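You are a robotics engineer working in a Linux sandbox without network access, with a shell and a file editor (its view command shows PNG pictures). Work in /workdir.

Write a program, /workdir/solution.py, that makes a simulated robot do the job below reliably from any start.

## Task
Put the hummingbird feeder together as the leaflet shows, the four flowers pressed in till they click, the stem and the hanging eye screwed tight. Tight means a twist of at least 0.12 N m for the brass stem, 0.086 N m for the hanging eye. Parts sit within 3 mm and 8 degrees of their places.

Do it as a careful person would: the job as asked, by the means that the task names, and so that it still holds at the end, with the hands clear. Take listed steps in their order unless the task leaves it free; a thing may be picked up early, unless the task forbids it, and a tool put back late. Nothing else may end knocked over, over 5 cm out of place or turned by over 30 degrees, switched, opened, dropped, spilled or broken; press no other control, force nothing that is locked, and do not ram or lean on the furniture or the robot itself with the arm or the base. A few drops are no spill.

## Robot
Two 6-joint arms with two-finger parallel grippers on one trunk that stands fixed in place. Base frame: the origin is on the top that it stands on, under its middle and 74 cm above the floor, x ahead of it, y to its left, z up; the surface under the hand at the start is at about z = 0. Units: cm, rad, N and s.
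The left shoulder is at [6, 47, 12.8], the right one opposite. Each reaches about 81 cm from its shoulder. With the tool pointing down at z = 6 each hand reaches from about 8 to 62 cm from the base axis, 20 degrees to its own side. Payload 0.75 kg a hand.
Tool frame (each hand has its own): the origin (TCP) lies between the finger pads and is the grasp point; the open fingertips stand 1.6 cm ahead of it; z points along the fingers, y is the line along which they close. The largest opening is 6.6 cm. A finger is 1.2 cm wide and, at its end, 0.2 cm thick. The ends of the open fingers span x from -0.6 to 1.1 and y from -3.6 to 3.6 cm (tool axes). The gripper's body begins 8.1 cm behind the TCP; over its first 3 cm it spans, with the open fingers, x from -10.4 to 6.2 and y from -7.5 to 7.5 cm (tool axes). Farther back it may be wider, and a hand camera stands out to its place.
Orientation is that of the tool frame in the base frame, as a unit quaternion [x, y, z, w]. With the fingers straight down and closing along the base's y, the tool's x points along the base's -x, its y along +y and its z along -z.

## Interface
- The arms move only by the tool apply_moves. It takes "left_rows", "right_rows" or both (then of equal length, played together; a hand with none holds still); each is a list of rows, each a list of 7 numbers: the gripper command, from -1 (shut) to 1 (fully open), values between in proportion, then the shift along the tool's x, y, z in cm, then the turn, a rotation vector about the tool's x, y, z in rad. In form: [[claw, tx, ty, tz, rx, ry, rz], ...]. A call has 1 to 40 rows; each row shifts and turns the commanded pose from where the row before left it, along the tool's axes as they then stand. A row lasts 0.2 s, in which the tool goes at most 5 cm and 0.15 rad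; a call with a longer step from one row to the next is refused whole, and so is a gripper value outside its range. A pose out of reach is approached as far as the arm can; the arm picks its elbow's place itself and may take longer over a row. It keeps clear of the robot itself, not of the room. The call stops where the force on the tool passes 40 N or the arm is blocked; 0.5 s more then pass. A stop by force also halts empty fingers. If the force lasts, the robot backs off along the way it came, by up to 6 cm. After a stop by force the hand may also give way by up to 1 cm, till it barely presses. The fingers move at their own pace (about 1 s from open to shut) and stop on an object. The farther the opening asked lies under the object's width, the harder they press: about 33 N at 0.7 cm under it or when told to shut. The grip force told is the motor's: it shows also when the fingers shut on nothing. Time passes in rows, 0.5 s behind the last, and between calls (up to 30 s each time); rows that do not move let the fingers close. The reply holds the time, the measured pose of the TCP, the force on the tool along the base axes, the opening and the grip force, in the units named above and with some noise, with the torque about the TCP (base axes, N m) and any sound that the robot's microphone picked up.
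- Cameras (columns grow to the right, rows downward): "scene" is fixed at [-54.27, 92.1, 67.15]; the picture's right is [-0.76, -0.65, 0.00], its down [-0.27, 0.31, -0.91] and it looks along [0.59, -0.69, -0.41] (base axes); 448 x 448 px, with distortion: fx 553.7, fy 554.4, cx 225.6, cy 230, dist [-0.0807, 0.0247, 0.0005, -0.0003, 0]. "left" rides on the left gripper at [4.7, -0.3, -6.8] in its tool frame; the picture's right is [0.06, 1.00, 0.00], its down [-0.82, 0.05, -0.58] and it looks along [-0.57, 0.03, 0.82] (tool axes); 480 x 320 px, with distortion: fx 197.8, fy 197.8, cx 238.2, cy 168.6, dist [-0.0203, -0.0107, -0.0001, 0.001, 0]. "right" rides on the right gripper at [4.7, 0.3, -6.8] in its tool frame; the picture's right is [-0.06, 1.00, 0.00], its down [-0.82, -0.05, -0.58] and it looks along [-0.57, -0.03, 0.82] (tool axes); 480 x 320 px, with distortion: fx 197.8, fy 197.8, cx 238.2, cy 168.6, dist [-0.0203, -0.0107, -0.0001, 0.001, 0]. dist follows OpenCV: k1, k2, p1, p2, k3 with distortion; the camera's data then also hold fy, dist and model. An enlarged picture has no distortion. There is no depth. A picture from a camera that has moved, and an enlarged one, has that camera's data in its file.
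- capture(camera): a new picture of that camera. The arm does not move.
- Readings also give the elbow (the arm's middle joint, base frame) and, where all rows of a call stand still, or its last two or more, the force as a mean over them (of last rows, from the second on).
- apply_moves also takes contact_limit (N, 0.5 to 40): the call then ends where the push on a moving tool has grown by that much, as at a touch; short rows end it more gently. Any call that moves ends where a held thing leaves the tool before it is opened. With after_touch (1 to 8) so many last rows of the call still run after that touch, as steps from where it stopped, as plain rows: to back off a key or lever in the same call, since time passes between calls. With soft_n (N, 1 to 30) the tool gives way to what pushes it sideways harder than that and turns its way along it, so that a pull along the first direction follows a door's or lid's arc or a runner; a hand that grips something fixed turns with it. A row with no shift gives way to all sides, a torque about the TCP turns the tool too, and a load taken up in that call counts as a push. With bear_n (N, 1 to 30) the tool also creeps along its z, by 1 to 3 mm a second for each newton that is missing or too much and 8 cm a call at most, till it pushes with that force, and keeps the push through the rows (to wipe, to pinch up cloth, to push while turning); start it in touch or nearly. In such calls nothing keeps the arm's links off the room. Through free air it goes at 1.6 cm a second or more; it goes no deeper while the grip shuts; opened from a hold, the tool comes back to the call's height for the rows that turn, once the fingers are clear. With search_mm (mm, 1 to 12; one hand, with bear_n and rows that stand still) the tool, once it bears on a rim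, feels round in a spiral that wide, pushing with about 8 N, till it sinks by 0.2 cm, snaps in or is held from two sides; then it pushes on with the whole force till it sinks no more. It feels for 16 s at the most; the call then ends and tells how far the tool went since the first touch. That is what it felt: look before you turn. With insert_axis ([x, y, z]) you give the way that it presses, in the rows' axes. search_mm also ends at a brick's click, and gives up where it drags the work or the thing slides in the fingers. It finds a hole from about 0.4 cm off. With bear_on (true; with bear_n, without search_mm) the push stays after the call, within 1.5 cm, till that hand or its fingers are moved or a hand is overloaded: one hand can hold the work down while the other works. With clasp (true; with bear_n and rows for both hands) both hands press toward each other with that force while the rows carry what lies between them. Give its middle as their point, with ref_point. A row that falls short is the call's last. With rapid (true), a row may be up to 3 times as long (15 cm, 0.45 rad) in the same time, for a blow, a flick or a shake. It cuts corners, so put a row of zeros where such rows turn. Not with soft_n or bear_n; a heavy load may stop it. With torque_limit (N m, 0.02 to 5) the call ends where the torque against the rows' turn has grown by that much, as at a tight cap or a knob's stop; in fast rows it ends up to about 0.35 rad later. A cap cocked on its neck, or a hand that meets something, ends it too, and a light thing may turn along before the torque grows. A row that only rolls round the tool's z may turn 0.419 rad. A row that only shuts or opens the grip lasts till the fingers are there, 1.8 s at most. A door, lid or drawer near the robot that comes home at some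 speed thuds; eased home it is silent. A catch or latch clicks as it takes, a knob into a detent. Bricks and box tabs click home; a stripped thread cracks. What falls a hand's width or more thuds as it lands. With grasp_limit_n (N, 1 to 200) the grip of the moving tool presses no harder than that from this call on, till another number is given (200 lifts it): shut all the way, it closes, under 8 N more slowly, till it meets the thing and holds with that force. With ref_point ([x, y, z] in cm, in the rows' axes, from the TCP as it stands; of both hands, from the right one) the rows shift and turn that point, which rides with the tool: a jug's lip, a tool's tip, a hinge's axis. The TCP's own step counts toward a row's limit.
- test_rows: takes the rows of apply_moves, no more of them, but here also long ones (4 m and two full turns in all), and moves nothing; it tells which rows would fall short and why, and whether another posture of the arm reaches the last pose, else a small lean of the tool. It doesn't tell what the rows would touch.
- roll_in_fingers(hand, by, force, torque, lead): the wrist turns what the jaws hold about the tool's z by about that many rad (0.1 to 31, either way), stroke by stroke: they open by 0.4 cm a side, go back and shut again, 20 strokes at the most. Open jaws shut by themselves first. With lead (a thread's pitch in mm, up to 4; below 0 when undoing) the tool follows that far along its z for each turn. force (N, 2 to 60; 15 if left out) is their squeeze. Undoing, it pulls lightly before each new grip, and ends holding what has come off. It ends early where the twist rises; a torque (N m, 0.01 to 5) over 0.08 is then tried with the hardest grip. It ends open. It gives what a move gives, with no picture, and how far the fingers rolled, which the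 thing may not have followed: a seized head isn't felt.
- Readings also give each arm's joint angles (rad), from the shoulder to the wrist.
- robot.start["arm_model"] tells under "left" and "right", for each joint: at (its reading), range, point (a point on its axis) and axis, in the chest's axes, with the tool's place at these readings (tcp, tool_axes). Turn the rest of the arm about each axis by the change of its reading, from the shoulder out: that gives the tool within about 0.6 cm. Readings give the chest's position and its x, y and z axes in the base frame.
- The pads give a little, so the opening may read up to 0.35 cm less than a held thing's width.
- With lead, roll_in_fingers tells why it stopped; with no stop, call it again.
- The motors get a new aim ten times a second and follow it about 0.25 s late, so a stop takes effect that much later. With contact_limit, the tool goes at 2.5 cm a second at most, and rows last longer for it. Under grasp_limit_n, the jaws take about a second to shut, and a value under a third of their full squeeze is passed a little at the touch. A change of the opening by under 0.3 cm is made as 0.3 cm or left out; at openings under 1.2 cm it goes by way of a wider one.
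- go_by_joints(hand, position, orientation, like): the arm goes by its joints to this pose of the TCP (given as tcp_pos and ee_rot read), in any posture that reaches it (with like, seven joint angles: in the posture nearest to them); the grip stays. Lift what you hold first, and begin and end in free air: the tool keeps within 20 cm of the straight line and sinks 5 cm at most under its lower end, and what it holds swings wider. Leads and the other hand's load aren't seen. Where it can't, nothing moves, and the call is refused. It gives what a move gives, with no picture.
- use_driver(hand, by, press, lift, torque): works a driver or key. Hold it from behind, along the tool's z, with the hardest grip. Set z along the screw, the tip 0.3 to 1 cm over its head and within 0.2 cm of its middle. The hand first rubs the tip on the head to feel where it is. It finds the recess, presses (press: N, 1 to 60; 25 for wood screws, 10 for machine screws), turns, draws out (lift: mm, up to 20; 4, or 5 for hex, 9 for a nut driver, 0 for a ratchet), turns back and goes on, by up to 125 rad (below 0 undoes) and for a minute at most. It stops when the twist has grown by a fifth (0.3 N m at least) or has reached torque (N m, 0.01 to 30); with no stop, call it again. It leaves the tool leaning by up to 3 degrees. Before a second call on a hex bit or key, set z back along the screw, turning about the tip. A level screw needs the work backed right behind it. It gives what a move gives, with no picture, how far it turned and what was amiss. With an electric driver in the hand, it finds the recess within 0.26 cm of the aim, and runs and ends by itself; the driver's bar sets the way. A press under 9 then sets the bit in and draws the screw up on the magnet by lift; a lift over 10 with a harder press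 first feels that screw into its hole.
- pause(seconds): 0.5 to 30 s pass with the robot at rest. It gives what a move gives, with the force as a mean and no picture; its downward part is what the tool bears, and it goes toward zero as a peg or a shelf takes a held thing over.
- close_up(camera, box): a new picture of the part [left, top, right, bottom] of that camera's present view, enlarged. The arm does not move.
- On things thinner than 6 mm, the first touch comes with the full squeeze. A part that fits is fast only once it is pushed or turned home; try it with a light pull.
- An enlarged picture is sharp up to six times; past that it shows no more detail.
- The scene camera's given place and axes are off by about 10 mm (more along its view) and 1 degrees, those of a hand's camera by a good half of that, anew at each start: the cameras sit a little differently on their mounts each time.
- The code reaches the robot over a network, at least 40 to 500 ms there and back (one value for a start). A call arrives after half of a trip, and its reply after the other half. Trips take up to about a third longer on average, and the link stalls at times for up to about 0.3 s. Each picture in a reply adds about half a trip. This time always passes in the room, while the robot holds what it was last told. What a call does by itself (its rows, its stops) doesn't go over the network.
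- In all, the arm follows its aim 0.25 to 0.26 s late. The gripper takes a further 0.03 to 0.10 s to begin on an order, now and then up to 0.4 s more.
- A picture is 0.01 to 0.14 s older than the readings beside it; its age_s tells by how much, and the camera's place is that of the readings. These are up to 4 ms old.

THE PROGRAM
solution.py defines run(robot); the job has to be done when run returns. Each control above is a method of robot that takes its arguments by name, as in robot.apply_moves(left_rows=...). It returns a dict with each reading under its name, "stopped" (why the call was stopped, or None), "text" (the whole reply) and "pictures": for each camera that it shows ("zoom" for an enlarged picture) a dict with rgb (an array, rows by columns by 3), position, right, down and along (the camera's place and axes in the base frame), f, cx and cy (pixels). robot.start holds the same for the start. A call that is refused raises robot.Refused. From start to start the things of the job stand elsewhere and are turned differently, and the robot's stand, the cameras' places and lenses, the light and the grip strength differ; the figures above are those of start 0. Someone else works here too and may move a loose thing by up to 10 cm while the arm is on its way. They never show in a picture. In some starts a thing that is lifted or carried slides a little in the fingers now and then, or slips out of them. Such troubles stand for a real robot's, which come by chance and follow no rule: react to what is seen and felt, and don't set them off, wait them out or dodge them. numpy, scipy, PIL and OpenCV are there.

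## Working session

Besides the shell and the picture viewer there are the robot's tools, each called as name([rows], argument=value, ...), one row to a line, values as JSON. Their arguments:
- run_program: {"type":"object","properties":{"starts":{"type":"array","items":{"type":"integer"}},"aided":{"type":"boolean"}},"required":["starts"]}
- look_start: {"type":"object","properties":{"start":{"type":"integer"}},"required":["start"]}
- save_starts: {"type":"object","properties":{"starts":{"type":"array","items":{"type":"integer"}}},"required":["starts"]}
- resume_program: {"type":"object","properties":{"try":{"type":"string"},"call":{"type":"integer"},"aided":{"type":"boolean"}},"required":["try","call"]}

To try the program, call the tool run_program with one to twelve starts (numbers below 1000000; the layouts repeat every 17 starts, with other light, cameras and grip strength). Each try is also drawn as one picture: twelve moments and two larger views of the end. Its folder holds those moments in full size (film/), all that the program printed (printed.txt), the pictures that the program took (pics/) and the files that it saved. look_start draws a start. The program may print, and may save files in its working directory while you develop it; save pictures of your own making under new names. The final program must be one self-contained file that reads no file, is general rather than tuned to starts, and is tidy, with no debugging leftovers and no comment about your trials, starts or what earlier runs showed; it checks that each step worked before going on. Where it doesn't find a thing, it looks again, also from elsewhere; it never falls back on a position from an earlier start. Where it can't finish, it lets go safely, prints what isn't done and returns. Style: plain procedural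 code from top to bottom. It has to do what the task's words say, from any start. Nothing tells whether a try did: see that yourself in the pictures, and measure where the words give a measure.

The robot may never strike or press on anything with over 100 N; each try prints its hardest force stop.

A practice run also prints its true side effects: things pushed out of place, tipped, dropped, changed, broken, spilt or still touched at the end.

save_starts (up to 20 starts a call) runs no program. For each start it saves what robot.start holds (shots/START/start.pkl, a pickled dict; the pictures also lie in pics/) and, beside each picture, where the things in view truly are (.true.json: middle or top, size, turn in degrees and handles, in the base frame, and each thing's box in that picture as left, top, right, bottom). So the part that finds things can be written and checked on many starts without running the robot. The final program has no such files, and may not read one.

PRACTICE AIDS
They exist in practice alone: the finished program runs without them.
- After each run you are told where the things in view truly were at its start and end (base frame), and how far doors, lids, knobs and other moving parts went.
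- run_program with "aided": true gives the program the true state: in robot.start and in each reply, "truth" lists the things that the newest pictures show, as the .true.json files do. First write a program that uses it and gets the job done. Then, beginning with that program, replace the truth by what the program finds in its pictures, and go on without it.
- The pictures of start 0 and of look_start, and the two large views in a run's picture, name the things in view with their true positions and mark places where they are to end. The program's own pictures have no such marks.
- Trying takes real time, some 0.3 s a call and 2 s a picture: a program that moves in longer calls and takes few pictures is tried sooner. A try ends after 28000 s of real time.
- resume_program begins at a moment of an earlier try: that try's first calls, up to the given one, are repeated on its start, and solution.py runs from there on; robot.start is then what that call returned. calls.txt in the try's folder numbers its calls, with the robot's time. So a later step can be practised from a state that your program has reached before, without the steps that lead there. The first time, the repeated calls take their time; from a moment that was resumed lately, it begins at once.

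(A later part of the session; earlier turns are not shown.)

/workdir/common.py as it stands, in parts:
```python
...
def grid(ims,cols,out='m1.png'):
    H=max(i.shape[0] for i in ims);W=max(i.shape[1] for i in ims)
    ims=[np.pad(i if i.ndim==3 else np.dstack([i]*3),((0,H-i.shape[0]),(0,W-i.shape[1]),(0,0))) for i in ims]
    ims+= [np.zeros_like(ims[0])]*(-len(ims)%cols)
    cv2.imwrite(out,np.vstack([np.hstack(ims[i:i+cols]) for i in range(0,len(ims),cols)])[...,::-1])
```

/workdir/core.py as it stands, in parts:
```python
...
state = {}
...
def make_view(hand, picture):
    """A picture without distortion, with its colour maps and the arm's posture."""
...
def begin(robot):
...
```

```bash
cd /workdir && cat xlib.py errs.py tab.py common.py mont.py | head -250; python3 tab.py | head -80
```

```text
# ---- experiment helpers
def xbegin(robot, s):
    st = robot.start
    state.clear()
    state.update(robot=robot, reading=st, wood={}, tips={}, heard=[], errors={h: np.array(ERRS[s][h]) for h in HANDS}, claw=dict.fromkeys(HANDS, FULL_OPENING))
    state["shoulder"] = {h: np.array([6, 47 * SIDE[h], 12.8]) for h in HANDS}
    state["aim"] = {h: read_pose(h) for h in HANDS}; state["trail"] = {h: -JOG / 4 for h in HANDS}
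def mark(name):
    pickle.dump({k: state[k] for k in ('aim', 'claw', 'reading')} | {'reading': {k: v for k, v in state['reading'].items() if k != 'pictures'}}, open('mark_%s.pkl' % name, 'wb'))
    print('== mark', name, 'call', state['robot'].n, 'aim', repr({h: (state['aim'][h][0].round(3).tolist(), Rotation.from_matrix(state['aim'][h][1]).as_rotvec().round(4).tolist()) for h in HANDS}), state['claw'])
def unmark(aim, claw):
    state['aim'] = {h: (np.array(a[0]), turn(a[1])) for h, a in aim.items()}; state['claw'] = claw
def say(h, tag, text=False):
    r = state['reading']; p, R = tool_pose(h)
    print('[%d] %s t=%.1f' % (state['robot'].n, tag, r['clock']), p, 'lean', np.degrees(R[:2, 2]), 'push %.1f' % push(h), 'Mz', r[h + '_moment'][2], 'w', opening(h), r[h + '_grasp_force'], 'lag', ((aimed_joints(h) - joints(h)) * 1000).round().astype(int), state['heard'])
    state['heard'] = []
    if text: print('    ', ' | '.join(l for l in r['text'].split('\n') if not l.startswith(('left_', 'right_', 'chest', 'clock')))[:700])
def P(x, y, z, yaw, lean=(0, 0)):
    return np.array([x, y, z], float), pointing_down(yaw, lean)
def snap(h, *names, box=(140, 60, 340, 240)):
    state['robot'].close_up(camera=h, box=list(box))
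    state['robot'].capture(camera='scene')
    for n in names:
        for t in dev_truth(n): print('      truth', t['name'], t['centre'], t['yaw'], t['tilt'], t['foot_top_z'])
def rise(h, z):
    p, R = tool_pose(h); go(h, (np.array([p[0], p[1], z]), R))
def spin(h, by, step=0.4, rest=1, **o):
    p, R = state['aim'][h]
    return play(h, between((p, R), (p, R @ about(2, by)), 1, step), rest=rest, **o)
def spin(h, by, step=0.4, rest=1, **o):
    p, R = state['aim'][h]; n = int(abs(by) / step) + 1
    return play(h, [(p, R @ about(2, by * (i + 1) / n)) for i in range(n)], rest=rest, **o)
def tr(*names):
    state['robot'].capture(camera='scene')
    return ' '.join('%s %s y%d t%d z%s' % (n, t['centre'][:2], t['yaw'], t['tilt'], t['foot_top_z']) for n in names for t in dev_truth(n))
def q5lag(h):
    return turn_between(read_pose(h)[1], state['aim'][h][1]) @ read_pose(h)[1][:, 2]
def dz(h, d, **o):
    return play(h, between(state['aim'][h], shifted(state['aim'][h], [0, 0, d]), 0.5), **o)
PAD = np.array([0.3, 0, 0])
def spin_about(h, by, step=0.14, rest=1, point=PAD, **o):
    p, R = state['aim'][h]; n = int(abs(by) / step) + 1; c = p + R @ point
    Rs = [R @ about(2, by * (i + 1) / n) for i in range(n)]
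    return play(h, [(c - Q @ point, Q) for Q in Rs], rest=rest, **o)
def PP(x, y, z, yaw, lean=(0, 0)):
    R = pointing_down(yaw, lean); return np.array([x, y, z]) - R @ PAD, R
def yaw_of(h):
    R = tool_pose(h)[1]; return np.arctan2(-R[1, 0], -R[0, 0])
def resync(h):
    p, R = state['aim'][h]
    state['reading'] = state['robot'].go_by_joints(hand=h, position=p.tolist(), orientation=Rotation.from_matrix(R).as_quat().tolist())
LOW = np.array([0.85, 0, 1.55])
def TP(at, yaw, tilt, point=LOW):
    R = pointing_down(yaw, tilt * np.array([np.cos(yaw), np.sin(yaw)])); return np.array(at, float) - R @ point, R
def back(pose, d):
    return pose[0] - d * pose[1][:, 2], pose[1]
def mom(h):
    return np.array(state['reading'][h + '_moment']), np.array(state['reading'][h + '_wrist_force'])
def come(h, g, point, clear, tag):
    n = state['robot'].n
    go(h, raised(h, g, clear)); settle(h, g, point); n1 = state['robot'].n - n
    p, R = landing(h, point, (g[0] + g[1] @ point)[2]); e0 = p + R @ point - g[0] - g[1] @ point
    return n1, e0
def land(h, g, point, clear, tag, limit=11, step=0.8, below=0):
    n1, e0 = come(h, g, point, clear, tag); n = state['robot'].n
    ok = sink(h, point, (g[0] + g[1] @ point)[2] - below, limit, step); p, R = tool_pose(h)
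    print(tag, 'settle calls', n1, e0, 'sink calls', state['robot'].n - n, ok, 'err', p + R @ point - g[0] - g[1] @ point, 'push %.1f' % push(h))
ERRS={10: {'left': [-0.02193, 0.00182, -0.00416, 0.05574, -0.00346, 0.00225, 0.70747, 0.67608, -0.78576, -0.00155, -0.00636, -0.00317], 'right': [0.01919, 0.00188, -0.00071, -0.03925, -0.01146, -0.06795, -0.59737, -0.48409, 1.28092, -0.00978, -0.00523, -0.00502]}, 8: {'left': [0.00429, -0.0023, 0.0042, 0.00428, 0.01256, -0.02919, -0.20204, -0.20366, -0.18428, -0.00444, 0.0162, -0.0029], 'right': [-0.00897, -0.00486, 0.00659, -0.00665, 0.01939, -0.05543, -0.05285, 0.04267, 0.35198, -0.0006, 0.00038, -0.00257]}, 6: {'left': [0.02528, -0.00798, -0.00142, -0.07692, 0.00769, 0.04192, 0.43091, 0.3021, -0.48934, -0.00237, -0.0163, 0.00431], 'right': [0.01598, 0.0052, -0.00103, -0.0376, -0.01031, -0.02231, 0.15143, -0.1609, 1.12336, -0.00174, -0.00621, -0.00221]}}
import json,pickle,numpy as np
from PIL import Image
for s in range(17):
    T={}
    st=pickle.load(open(f'shots/{s}/start.pkl','rb'))
    seen=[]
    for c in ['scene','left','right']:
        for t in json.load(open(f'shots/{s}/pics/000_{c}.true.json'))['things']:
            k=(t['name'],tuple(t['centre']))
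            if k not in T: T[k]=t
    print('== start',s, st['left_tcp_pos'],st['right_tcp_pos'], st['chest position'], st['pictures']['scene']['position'])
    for k,t in sorted(T.items()):
        print('   ',t['name'],t['centre'],t['size'],t['yaw'],t['tilt'],t['foot_top_z'], {a:b for a,b in t.items() if a not in('name','centre','size','yaw','tilt','foot_top_z','box')} or '')
ims=[Image.open(f'shots/{s}/pics/000_scene.png') for s in range(17)]
W=Image.new('RGB',(448*4,448*3))
for i in range(12): W.paste(ims[i],(448*(i%4),448*(i//4)))
W.save('m1.png')
import pickle,cv2,numpy as np
np.set_printoptions(precision=2, suppress=True, linewidth=170)
def load(f):
    D=pickle.load(open(f,'rb'))
    for L in D['log']:
        if L['pic']['rgb'].ndim<3: L['pic']['rgb']=cv2.imdecode(L['pic']['rgb'],1)
    return D
def grid(ims,cols,out='m1.png'):
    H=max(i.shape[0] for i in ims);W=max(i.shape[1] for i in ims)
    ims=[np.pad(i if i.ndim==3 else np.dstack([i]*3),((0,H-i.shape[0]),(0,W-i.shape[1]),(0,0))) for i in ims]
    ims+= [np.zeros_like(ims[0])]*(-len(ims)%cols)
    cv2.imwrite(out,np.vstack([np.hstack(ims[i:i+cols]) for i in range(0,len(ims),cols)])[...,::-1])
import sys,glob
from PIL import Image, ImageDraw
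def mont(files,out,cols=4,w=None):
    ims=[Image.open(f).convert('RGB') for f in files]
    if w: ims=[i.resize((w,int(i.height*w/i.width)),Image.LANCZOS) for i in ims]
    W=max(i.width for i in ims);H=max(i.height for i in ims)
    rows=(len(ims)+cols-1)//cols
    M=Image.new('RGB',(W*cols,H*rows))
    for k,i in enumerate(ims):
        ImageDraw.Draw(i).text((3,3),files[k].split('/')[-1],fill=(255,0,255))
        M.paste(i,(W*(k%cols),H*(k//cols)))
    M.save(out)
if __name__=='__main__':
    mont(sys.argv[4:],sys.argv[1],int(sys.argv[2]),int(sys.argv[3]) or None)
== start 0 [35.2, 4.29, 21.32] [35.44, -22.27, 23.76] [-0.01, 0.01, 12.8] [-54.27  92.1   67.15]
    ant moat [14.0, 7.8, 1.0] [5.5, 5.5, 2.0] -138.0 0 [0.0, 2.0] 
    brass stem [29.3, -11.5, 7.3] [2.8, 2.8, 11.4] 90.0 0 [1.6, 13.0] 
    feeder cover [31.5, 34.2, 1.4] [19.4, 19.4, 2.7] -57.0 0 [0.0, 2.7] 
    feeder flower [13.5, -4.1, 1.1] [2.9, 2.9, 2.2] -121.0 0 [0.0, 2.2] 
    feeder flower [30.0, -29.6, 1.1] [2.9, 2.9, 2.2] 136.0 180 [0.0, 2.2] 
    feeder flower [35.8, -8.6, 1.1] [2.9, 2.9, 2.2] 147.0 0 [0.0, 2.2] 
    feeder flower [38.1, -19.8, 1.1] [2.9, 2.9, 2.2] -6.0 0 [0.0, 2.2] 
    feeder leaflet [62.8, 7.6, 13.3] [42.0, 19.3, 26.5] -89.0 0 [0.0, 26.5] 
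    hanging eye [18.0, -27.6, 0.7] [3.1, 2.0, 4.3] -154.0 104 [-1.0, 2.4] 
    nectar dish [32.3, 7.9, 3.0] [14.1, 14.1, 5.9] 132.0 0 [0.0, 5.9] 
    small drying block [26.5, -15.5, 1.3] [21.0, 10.0, 2.6] -90.0 0 [0.0, 2.6] 
== start 1 [39.58, 46.97, 20.46] [29.56, -29.57, 32.35] [-0.0, -0.0, 12.82] [-53.43 101.62  63.25]
    ant moat [39.9, -22.1, 1.0] [5.5, 5.5, 2.0] -90.0 0 [0.0, 2.0] 
    brass stem [29.4, -30.5, 7.3] [2.8, 2.8, 11.4] 97.0 0 [1.6, 13.0] 
    feeder cover [23.4, 26.4, 1.4] [19.4, 19.4, 2.7] 143.0 0 [0.0, 2.7] 
    feeder flower [39.6, -38.4, 1.1] [2.9, 2.9, 2.2] -109.0 0 [0.0, 2.2] 
    feeder flower [41.9, -15.5, 1.1] [2.9, 2.9, 2.2] -153.0 0 [0.0, 2.2] 
    feeder flower [49.8, -28.4, 1.1] [2.9, 2.9, 2.2] -20.0 0 [0.0, 2.2] 
    hanging eye [39.8, -9.4, 0.7] [3.1, 2.0, 4.3] -58.0 104 [-1.0, 2.4] 
    nectar dish [22.9, -6.8, 3.0] [14.1, 14.1, 5.9] 40.0 0 [0.0, 5.9] 
    small drying block [27.1, -34.9, 1.3] [21.0, 10.0, 2.6] -83.0 0 [0.0, 2.6] 
== start 2 [28.89, 2.73, 25.75] [30.46, -28.78, 31.67] [-0.0, -0.0, 12.81] [-32.54  61.87  41.92]
    ant moat [44.0, -4.3, 1.0] [5.5, 5.5, 2.0] 80.0 0 [0.0, 2.0] 
    brass stem [29.8, -21.4, 7.3] [2.8, 2.8, 11.4] 93.0 0 [1.6, 13.0] 
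    feeder cover [27.5, 26.9, 1.4] [19.4, 19.4, 2.7] 140.0 0 [0.0, 2.7] 
    feeder flower [11.8, -18.2, 1.1] [2.9, 2.9, 2.2] 129.0 0 [0.0, 2.2] 
    feeder flower [25.2, -41.4, 1.1] [2.9, 2.9, 2.2] 120.0 0 [0.0, 2.2] 
    feeder flower [30.6, -10.1, 1.1] [2.9, 2.9, 2.2] -125.0 180 [0.0, 2.2] 
    feeder flower [48.7, -17.4, 1.1] [2.9, 2.9, 2.2] -152.0 0 [0.0, 2.2] 
    feeder leaflet [62.4, -5.8, 13.3] [42.0, 19.3, 26.5] -90.0 0 [0.0, 26.5] 
    hanging eye [34.4, -31.0, 0.7] [3.1, 2.0, 4.3] -144.0 104 [-1.0, 2.4] 
    nectar dish [27.5, 2.5, 3.0] [14.1, 14.1, 5.9] -81.0 0 [0.0, 5.9] 
    small drying block [27.2, -25.6, 1.3] [21.0, 10.0, 2.6] -87.0 0 [0.0, 2.6] 
== start 3 [39.66, 46.98, 28.94] [33.23, -44.78, 29.42] [-0.0, 0.01, 12.81] [-35.01 110.35  66.74]
    ant moat [9.2, -27.4, 1.0] [5.5, 5.5, 2.0] -17.0 0 [0.0, 2.0] 
    brass stem [30.5, -17.4, 7.3] [2.8, 2.8, 11.4] 87.0 0 [1.6, 13.0] 
    feeder cover [23.2, 34.6, 1.4] [19.4, 19.4, 2.7] -171.0 0 [0.0, 2.7] 
    feeder flower [10.0, -7.8, 1.1] [2.9, 2.9, 2.2] -168.0 0 [0.0, 2.2] 
    feeder flower [16.0, -15.4, 1.1] [2.9, 2.9, 2.2] 33.0 0 [0.0, 2.2] 
    feeder flower [17.9, -28.0, 1.1] [2.9, 2.9, 2.2] 112.0 0 [0.0, 2.2] 
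    feeder flower [21.1, -37.4, 1.1] [2.9, 2.9, 2.2] 41.0 0 [0.0, 2.2] 
    feeder leaflet [60.2, 13.3, 13.3] [42.0, 19.3, 26.5] -87.0 0 [0.0, 26.5] 
    hanging eye [37.1, -22.7, 0.7] [3.1, 2.0, 4.3] -11.0 104 [-1.0, 2.4] 
    nectar dish [23.5, 5.5, 3.0] [14.1, 14.1, 5.9] -93.0 0 [0.0, 5.9] 
    small drying block [27.5, -21.2, 1.3] [21.0, 10.0, 2.6] -93.0 0 [0.0, 2.6] 
== start 4 [29.06, 0.86, 21.33] [31.33, -31.59, 30.02] [0.01, 0.01, 12.8] [-82.09 172.46  92.32]
    ant moat [40.7, -23.2, 1.0] [5.5, 5.5, 2.0] 21.0 0 [0.0, 2.0] 
    brass stem [29.3, -16.5, 7.3] [2.8, 2.8, 11.4] 90.0 0 [1.6, 13.0] 
    feeder cover [23.8, 30.0, 1.4] [19.4, 19.4, 2.7] -24.0 0 [0.0, 2.7] 
    feeder flower [7.7, 3.3, 1.1] [2.9, 2.9, 2.2] 65.0 0 [0.0, 2.2] 
    feeder flower [12.0, -19.7, 1.1] [2.9, 2.9, 2.2] -59.0 0 [0.0, 2.2] 
    feeder flower [21.3, 2.7, 1.1] [2.9, 2.9, 2.2] 32.0 0 [0.0, 2.2] 
    feeder flower [30.7, -37.3, 1.1] [2.9, 2.9, 2.2] -75.0 0 [0.0, 2.2] 
    feeder leaflet [60.0, -0.6, 13.3] [42.0, 19.3, 26.5] -96.0 0 [0.0, 26.5] 
    hanging eye [17.5, -16.3, 0.7] [3.1, 2.0, 4.3] -5.0 104 [-1.0, 2.4] 
    nectar dish [33.5, 3.1, 3.0] [14.1, 14.1, 5.9] -95.0 0 [0.0, 5.9] 
    small drying block [26.5, -20.5, 1.3] [21.0, 10.0, 2.6] -90.0 0 [0.0, 2.6] 
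== start 5 [28.99, 1.41, 21.42] [41.88, -41.51, 26.57] [-0.01, -0.0, 12.8] [-79.53  80.74  39.93]
    ant moat [42.6, 6.0, 1.0] [5.5, 5.5, 2.0] 175.0 0 [0.0, 2.0] 
    brass stem [29.3, -16.5, 7.3] [2.8, 2.8, 11.4] 90.0 0 [1.6, 13.0] 
    feeder cover [19.2, 28.9, 1.4] [19.4, 19.4, 2.7] -88.0 0 [0.0, 2.7] 
    feeder flower [4.7, -18.8, 1.1] [2.9, 2.9, 2.2] 24.0 0 [0.0, 2.2] 
    feeder flower [37.1, -16.7, 1.1] [2.9, 2.9, 2.2] 137.0 0 [0.0, 2.2] 
    feeder flower [37.4, -9.3, 1.1] [2.9, 2.9, 2.2] 28.0 0 [0.0, 2.2] 
    feeder leaflet [59.8, -2.0, 13.3] [42.0, 19.3, 26.5] -85.0 0 [0.0, 26.5] 
    hanging eye [28.3, -33.8, 0.7] [3.1, 2.0, 4.3] 65.0 104 [-1.0, 2.4] 
    nectar dish [21.1, 3.8, 3.0] [14.1, 14.1, 5.9] 73.0 0 [0.0, 5.9] 
    small drying block [26.5, -20.5, 1.3] [21.0, 10.0, 2.6] -90.0 0 [0.0, 2.6] 
== start 6 [35.21, 3.79, 21.41] [34.37, -35.39, 26.16] [-0.0, 0.01, 12.82] [-10.24 115.78  52.59]
    ant moat [36.9, -24.2, 1.0] [5.5, 5.5, 2.0] 144.0 0 [0.0, 2.0] 
    brass stem [29.3, -16.5, 7.3] [2.8, 2.8, 11.4] 90.0 0 [1.6, 13.0] 
    feeder cover [31.2, 31.6, 1.4] [19.4, 19.4, 2.7] 5.0 0 [0.0, 2.7] 
    feeder flower [10.5, -15.4, 1.1] [2.9, 2.9, 2.2] 0.0 0 [0.0, 2.2] 
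    feeder flower [16.7, -11.2, 1.1] [2.9, 2.9, 2.2] -28.0 0 [0.0, 2.2] 
    feeder flower [39.3, 2.9, 1.1] [2.9, 2.9, 2.2] -11.0 0 [0.0, 2.2] 
    feeder flower [40.0, -12.2, 1.1] [2.9, 2.9, 2.2] 125.0 0 [0.0, 2.2] 
    feeder leaflet [60.4, -0.5, 13.3] [42.0, 19.3, 26.5] -95.0 0 [0.0, 26.5] 
    hanging eye [25.1, -19.7, 2.3] [3.1, 2.0, 4.3] 88.0 105 [0.8, 3.8] 
    nectar dish [18.4, 4.9, 3.0] [14.1, 14.1, 5.9] -67.0 0 [0.0, 5.9] 
```

```bash
cd /workdir && ls runs/030_start0 runs/030_start0/pics | head -40; cat > off.py <<'E'
"""offline helpers: load a run's log and rebuild views"""
import pickle, cv2, numpy as np, glob, importlib, sys
import core as C
np.set_printoptions(precision=2, suppress=True, linewidth=170)
def path(s): return glob.glob('runs/03[01]_start%d/log.pkl' % s)[0]
class Fake:
    def __init__(s, st): s.start = st
def dec(p): return dict(p, rgb=cv2.imdecode(p['rgb'], 1)[..., ::-1].copy())
def load(f):
    D = pickle.load(open(f, 'rb'))
    C.begin(Fake(D['start']))
    views = []; truth = {}
    for n, (name, kw, r) in enumerate(D['log']):
        C.state['reading'] = r
        for c, p in r['pictures'].items():
            h = kw.get('camera')
            if h in C.HANDS:
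                p = dec(p); v = C.make_view(h, p); v['n'] = n + 1; v['truth'] = r.get('truth'); v['zoom'] = c == 'zoom'; views.append(v)
                v['rgb'] = np.clip(np.exp(v['log']) - 8, 0, 255).astype(np.uint8) if 'log' in v else None
        for t in r.get('truth') or []: truth[(t['name'], tuple(t['centre']))] = t
    return D, views, list(truth.values())
E
python3 - <<'E'
import sys; sys.path.insert(0,'/workdir')
from off import *
from common import grid
D,V,T=load(path(16))
print(T[0], V[0]['truth'][0])
grid([cv2.resize(v['rgb'],None,fx=.83,fy=.83) for v in V],4)
E
```

```text
runs/030_start0:
calls.txt
film
film.png
log.pkl
pics
printed.txt
solution.py

runs/030_start0/pics:
000_left.json
000_left.png
000_right.json
000_right.png
000_scene.json
000_scene.png
006_left.json
006_left.png
010_left.json
010_left.png
013_left.json
013_left.png
015_left.json
015_left.png
018_left.json
018_left.png
020_left.json
020_left.png
024_left.json
024_left.png
027_left.json
027_left.png
029_left.json
029_left.png
032_left.json
032_left.png
034_left.json
034_left.png
039_right.json
039_right.pngTraceback (most recent call last):
  File "<stdin>", line 4, in <module>
  File "/workdir/off.py", line 18, in load
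    p = dec(p); v = C.make_view(h, p); v['n'] = n + 1; v['truth'] = r.get('truth'); v['zoom'] = c == 'zoom'; views.append(v)
                    ~~~~~~~~~~~^^^^^^
  File "/workdir/core.py", line 284, in make_view
    return {"hand": hand, "q": joints(hand), "lens": lens, "opening": opening(hand),
                               ~~~~~~^^^^^^
  File "/workdir/core.py", line 96, in joints
    return np.delete(state["reading"][hand + "_joint angles"], 2) * [flip, 1, 1, flip, 1, flip]
                     ~~~~~~~~~~~~~~~~^^^^^^^^^^^^^^^^^^^^^^^^
KeyError: 'left_joint angles'
```

View /workdir/m1.png

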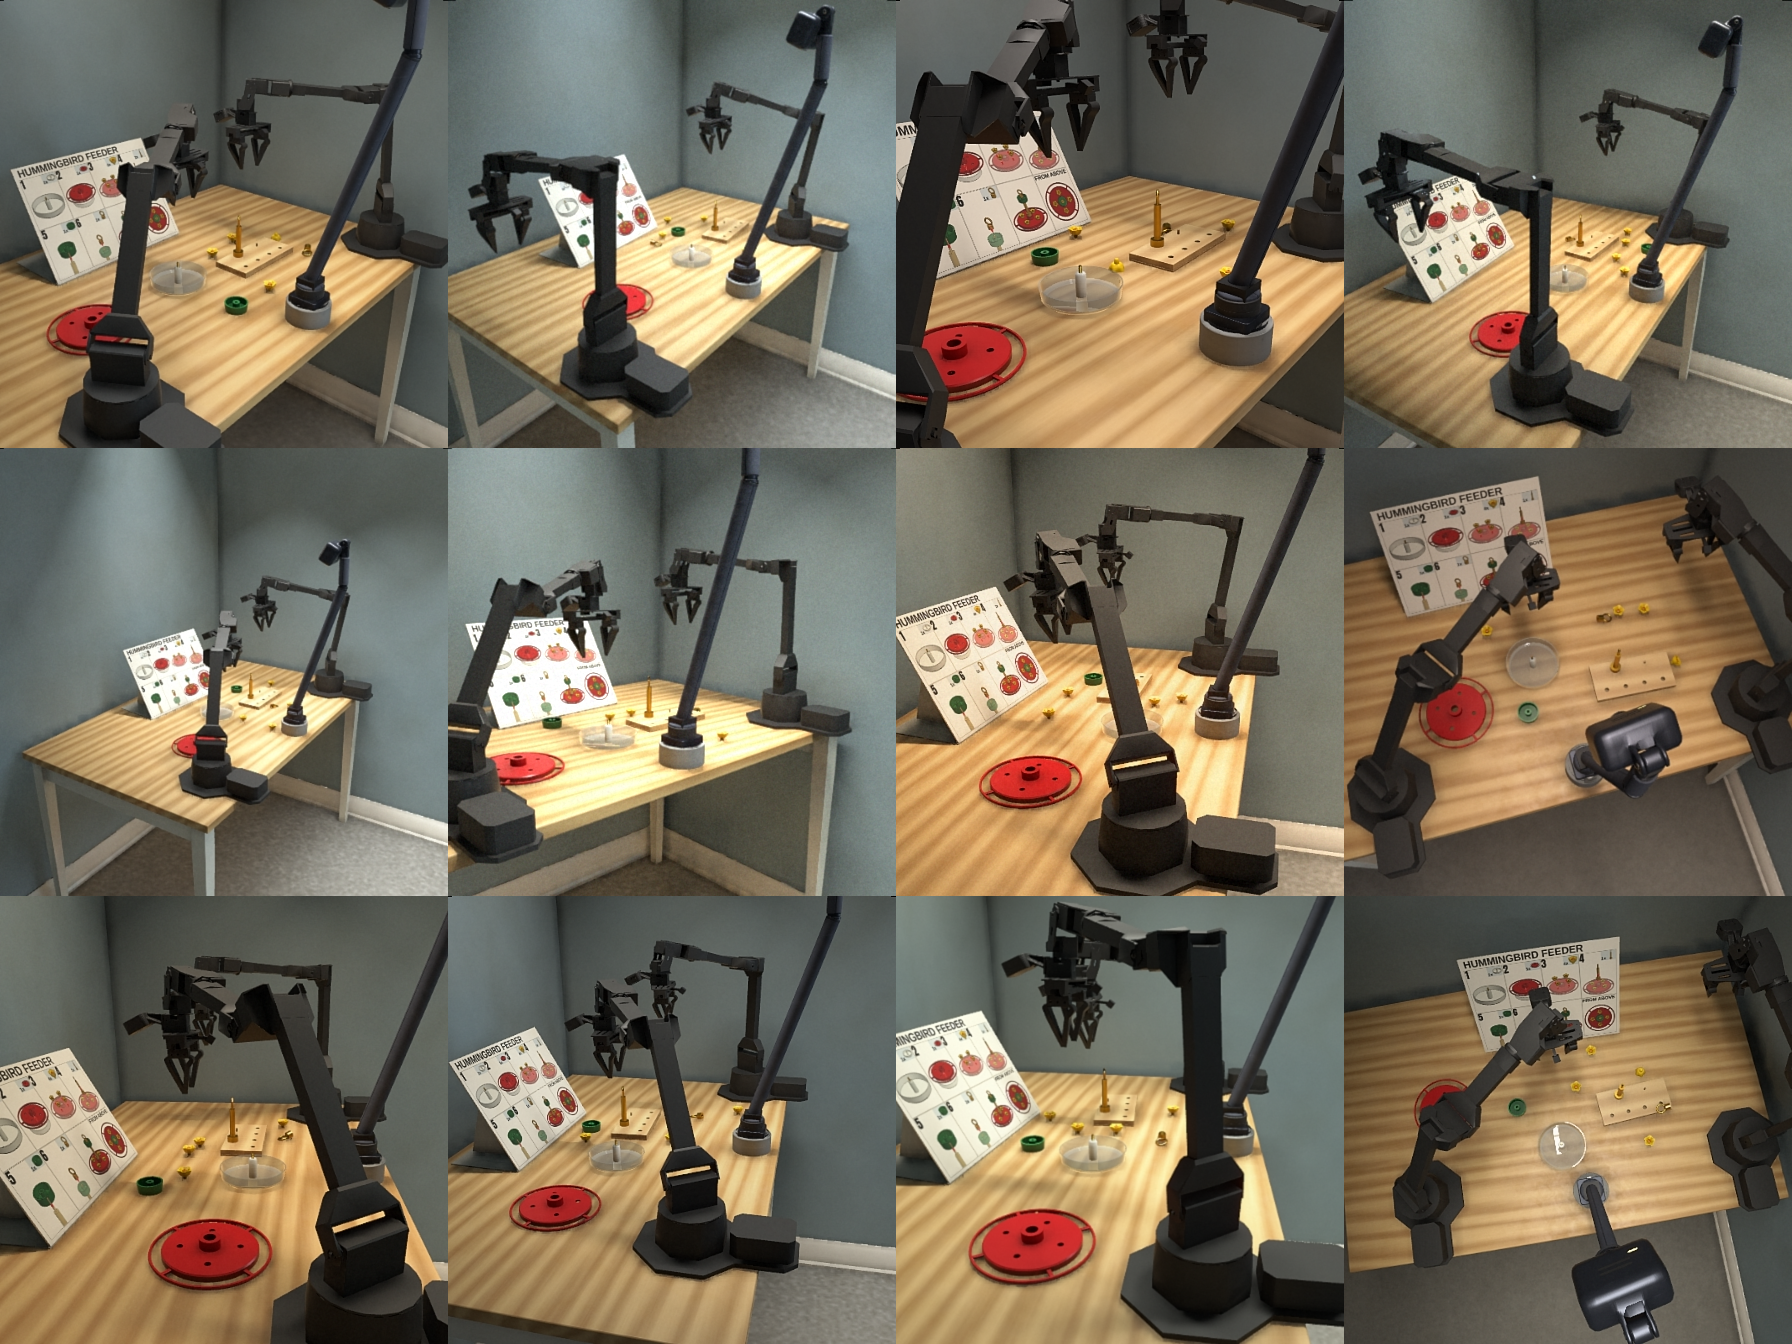

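```bash
cd /workdir && sed -i "s/        C.state\['reading'\] = r$/        if 'left_joint angles' in r: C.state['reading'] = r/" off.py && python3 - <<'E'
import sys; sys.path.insert(0,'/workdir')
from off import *
from common import grid
D,V,T=load(path(16))
print(T[0], V[0]['truth'][0])
grid([cv2.resize(v['rgb'],None,fx=.83,fy=.83) for v in V],4)
E
```

```text
{'name': 'nectar dish', 'centre': [15.6, -2.3, 3.0], 'size': [14.1, 14.1, 5.9], 'yaw': -94.0, 'tilt': 0, 'foot_top_z': [0.0, 5.9]} {'name': 'nectar dish', 'centre': [15.6, -2.3, 3.0], 'size': [14.1, 14.1, 5.9], 'yaw': -94.0, 'tilt': 0, 'foot_top_z': [0.0, 5.9]}
```

View /workdir/m1.png

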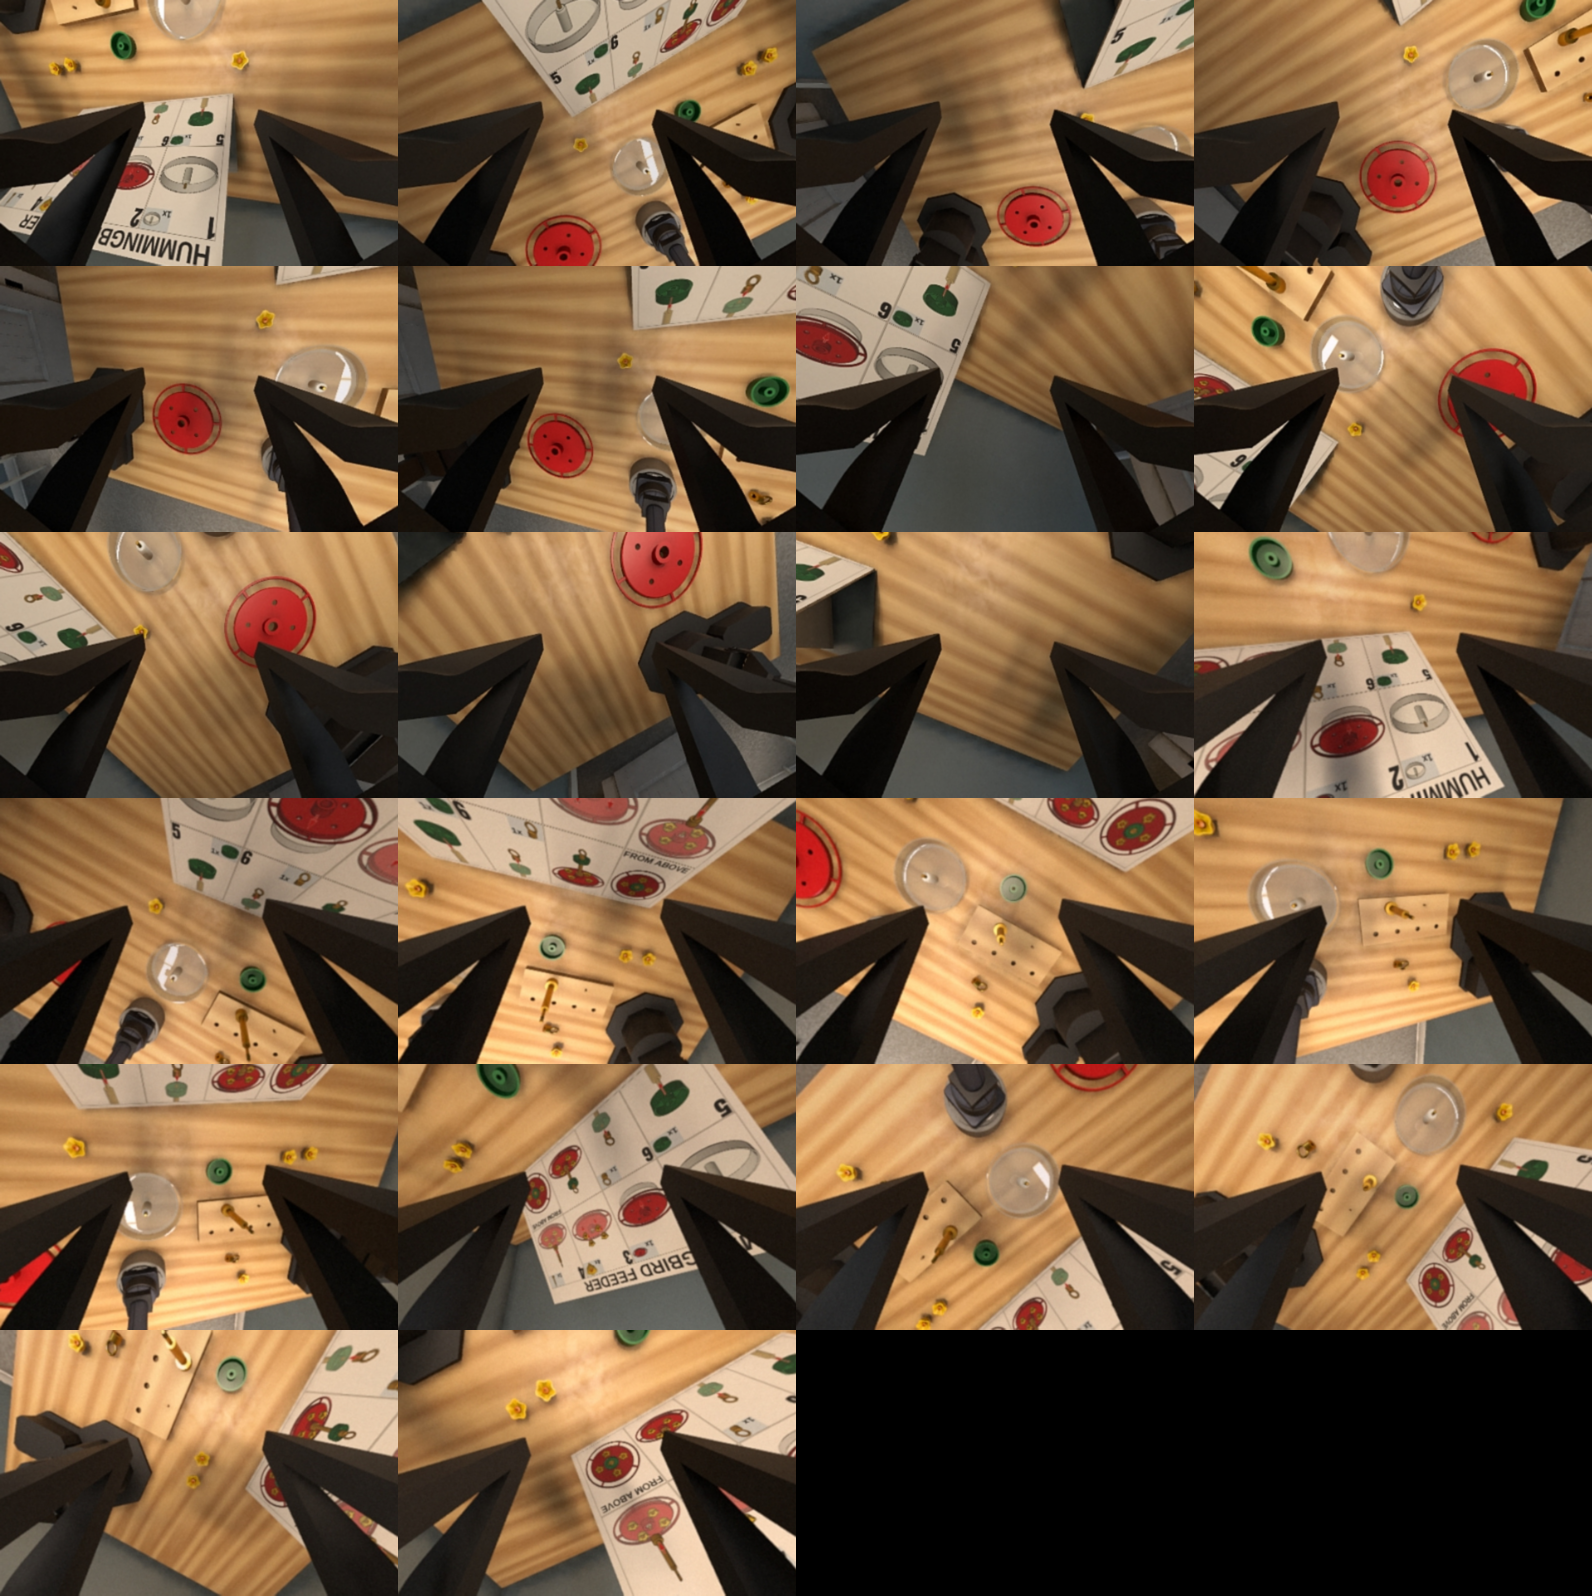

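```bash
cd /workdir && for r in 010 011 012 022 023 025 026; do echo $r $(ls runs/${r}_start8/pics | grep png | grep -v scene | tr '\n' ' '); done; python3 mont.py m1.png 4 440 $(ls runs/010_start8/pics/*.png runs/011_start8/pics/*.png runs/012_start8/pics/*.png | grep -v scene | grep -v 000_ | head -24)
```

```text
010 000_left.png 000_right.png 013_zoom.png 021_zoom.png 024_zoom.png 036_zoom.png 051_zoom.png 065_zoom.png 068_zoom.png 081_zoom.png 087_zoom.png 093_zoom.png 099_zoom.png 105_zoom.png 108_zoom.png 112_zoom.png
011 135_zoom.png 148_zoom.png 151_zoom.png 161_zoom.png 176_zoom.png 180_zoom.png 193_zoom.png 206_zoom.png 209_zoom.png 214_zoom.png 217_zoom.png 221_zoom.png
012 190_zoom.png 198_zoom.png 201_zoom.png 204_zoom.png 216_zoom.png 226_zoom.png 235_zoom.png 238_zoom.png 241_zoom.png 244_zoom.png 248_zoom.png
022 407_left.png 410_right.png 414_right.png 417_right.png 434_right.png
023 444_right.png 445_zoom.png 460_left.png 467_left.png 471_left.png 480_left.png 495_left.png 542_left.png 546_left.png
025 561_right.png 569_right.png 574_right.png 586_right.png 592_right.png 595_right.png 604_right.png 617_right.png 621_right.png
026 635_right.png 642_zoom.png 649_right.png 652_right.png 670_right.png 695_right.png 704_right.png 714_right.png
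```

View /workdir/m1.png

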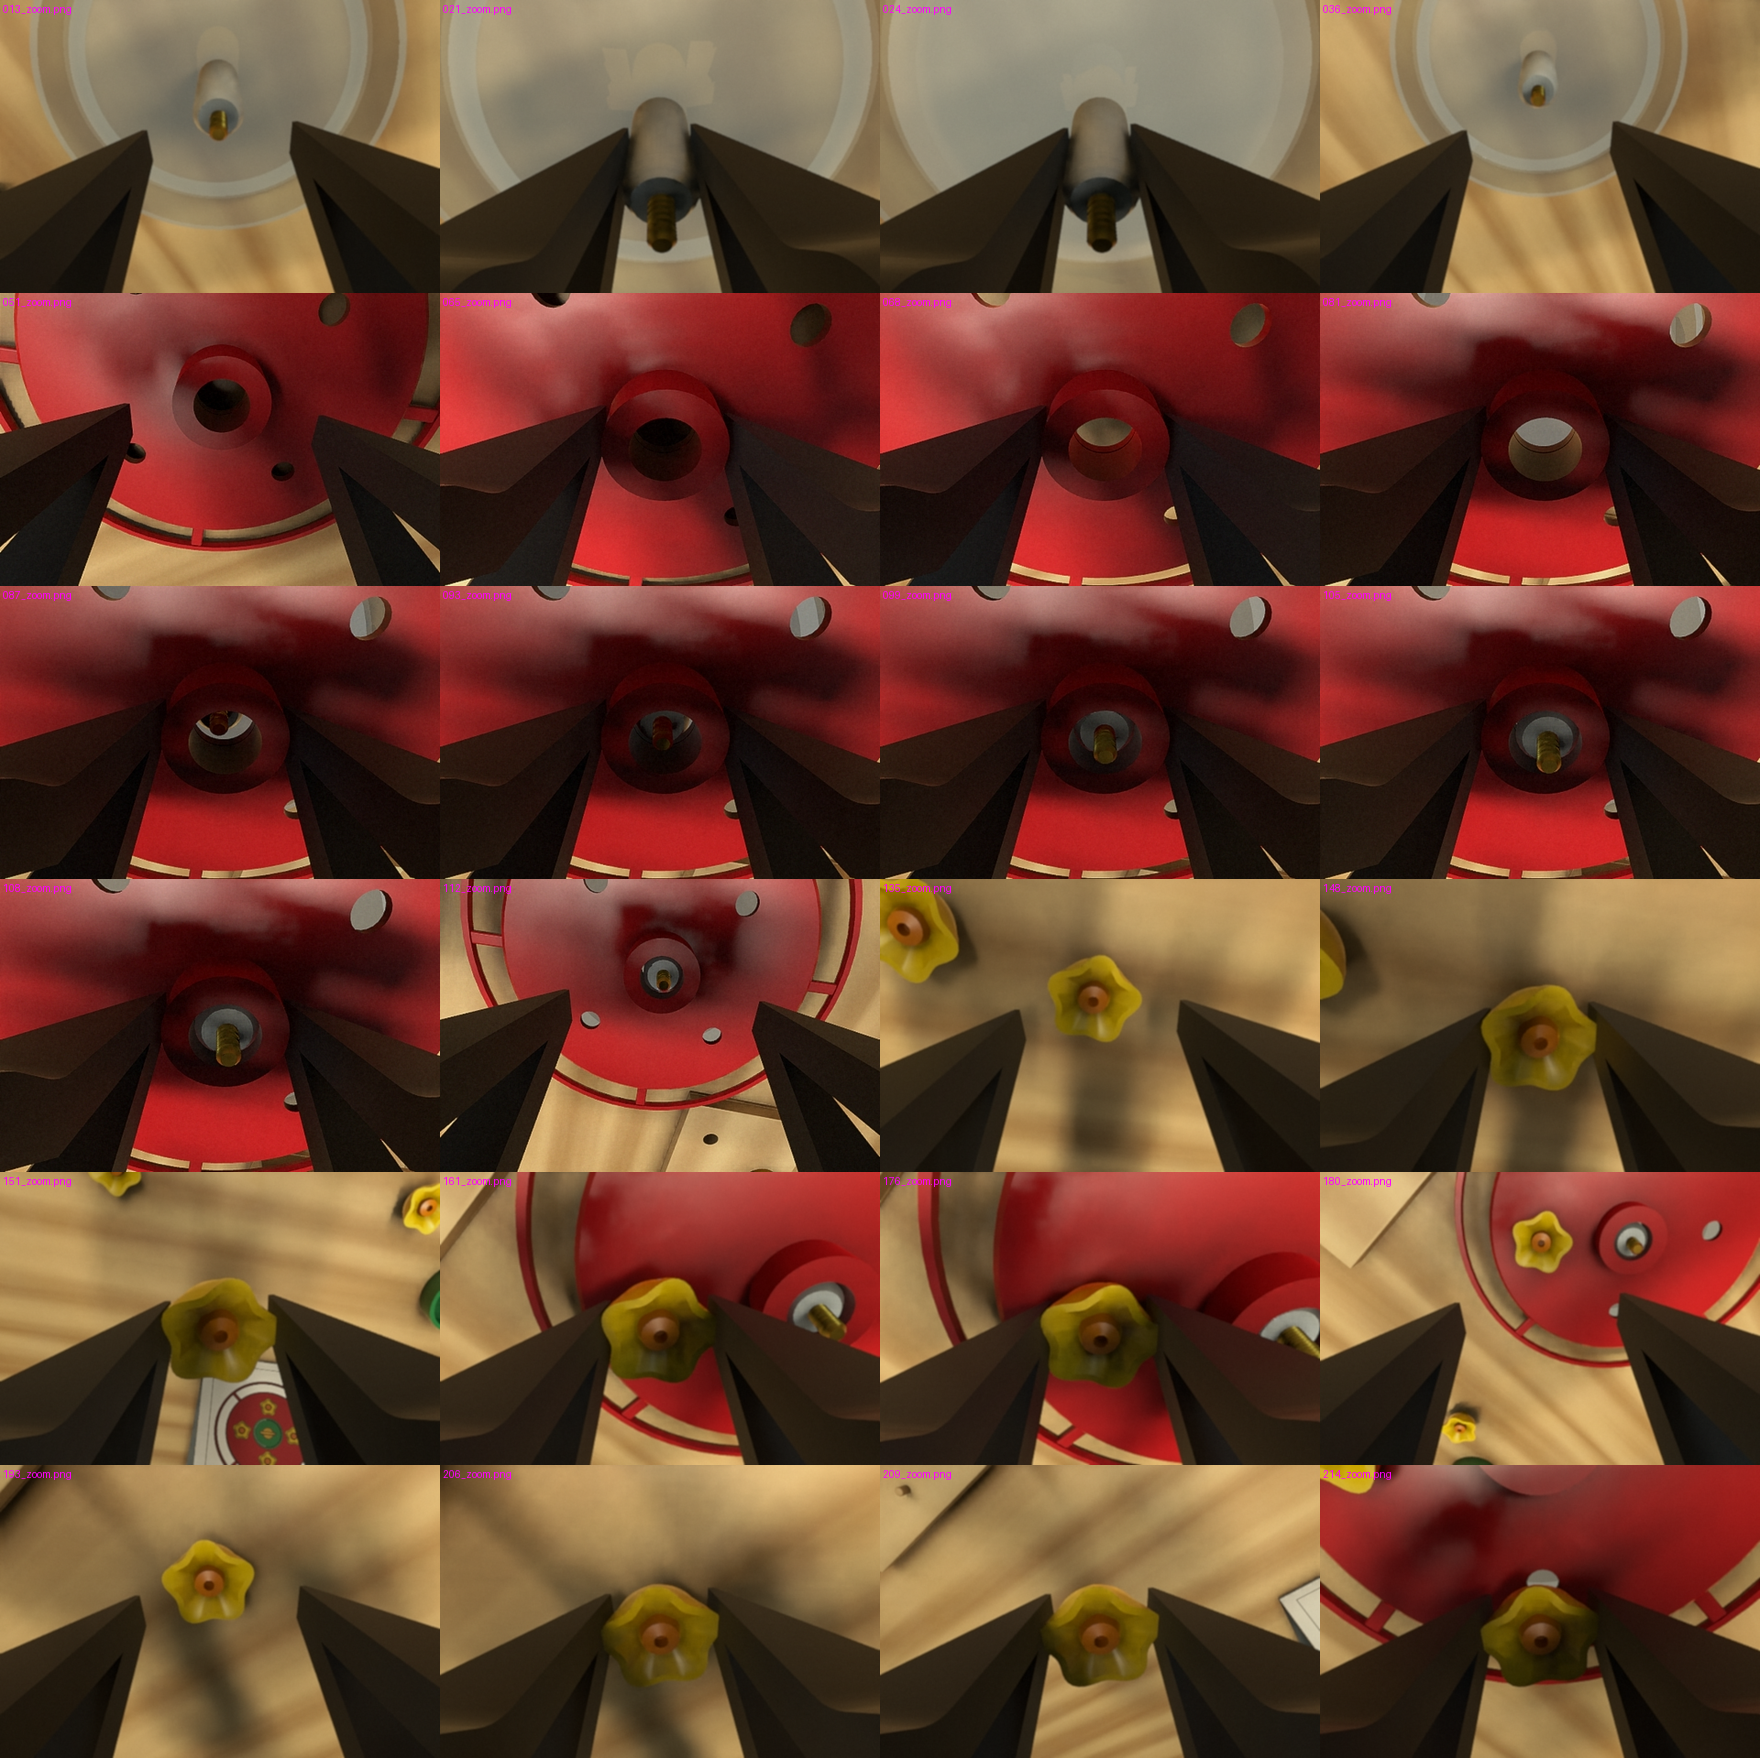

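```bash
cd /workdir && python3 mont.py m1.png 4 440 runs/012_start8/pics/{190,204,216,226,235,248}_zoom.png runs/022_start8/pics/{407_left,410_right}.png runs/023_start8/pics/{444_right,445_zoom,460_left,467_left,471_left,480_left,542_left}.png runs/025_start8/pics/{561,569,586,595,617}_right.png runs/026_start8/pics/{635_right,642_zoom,649_right,670_right}.png
```

```text
(no output)
```

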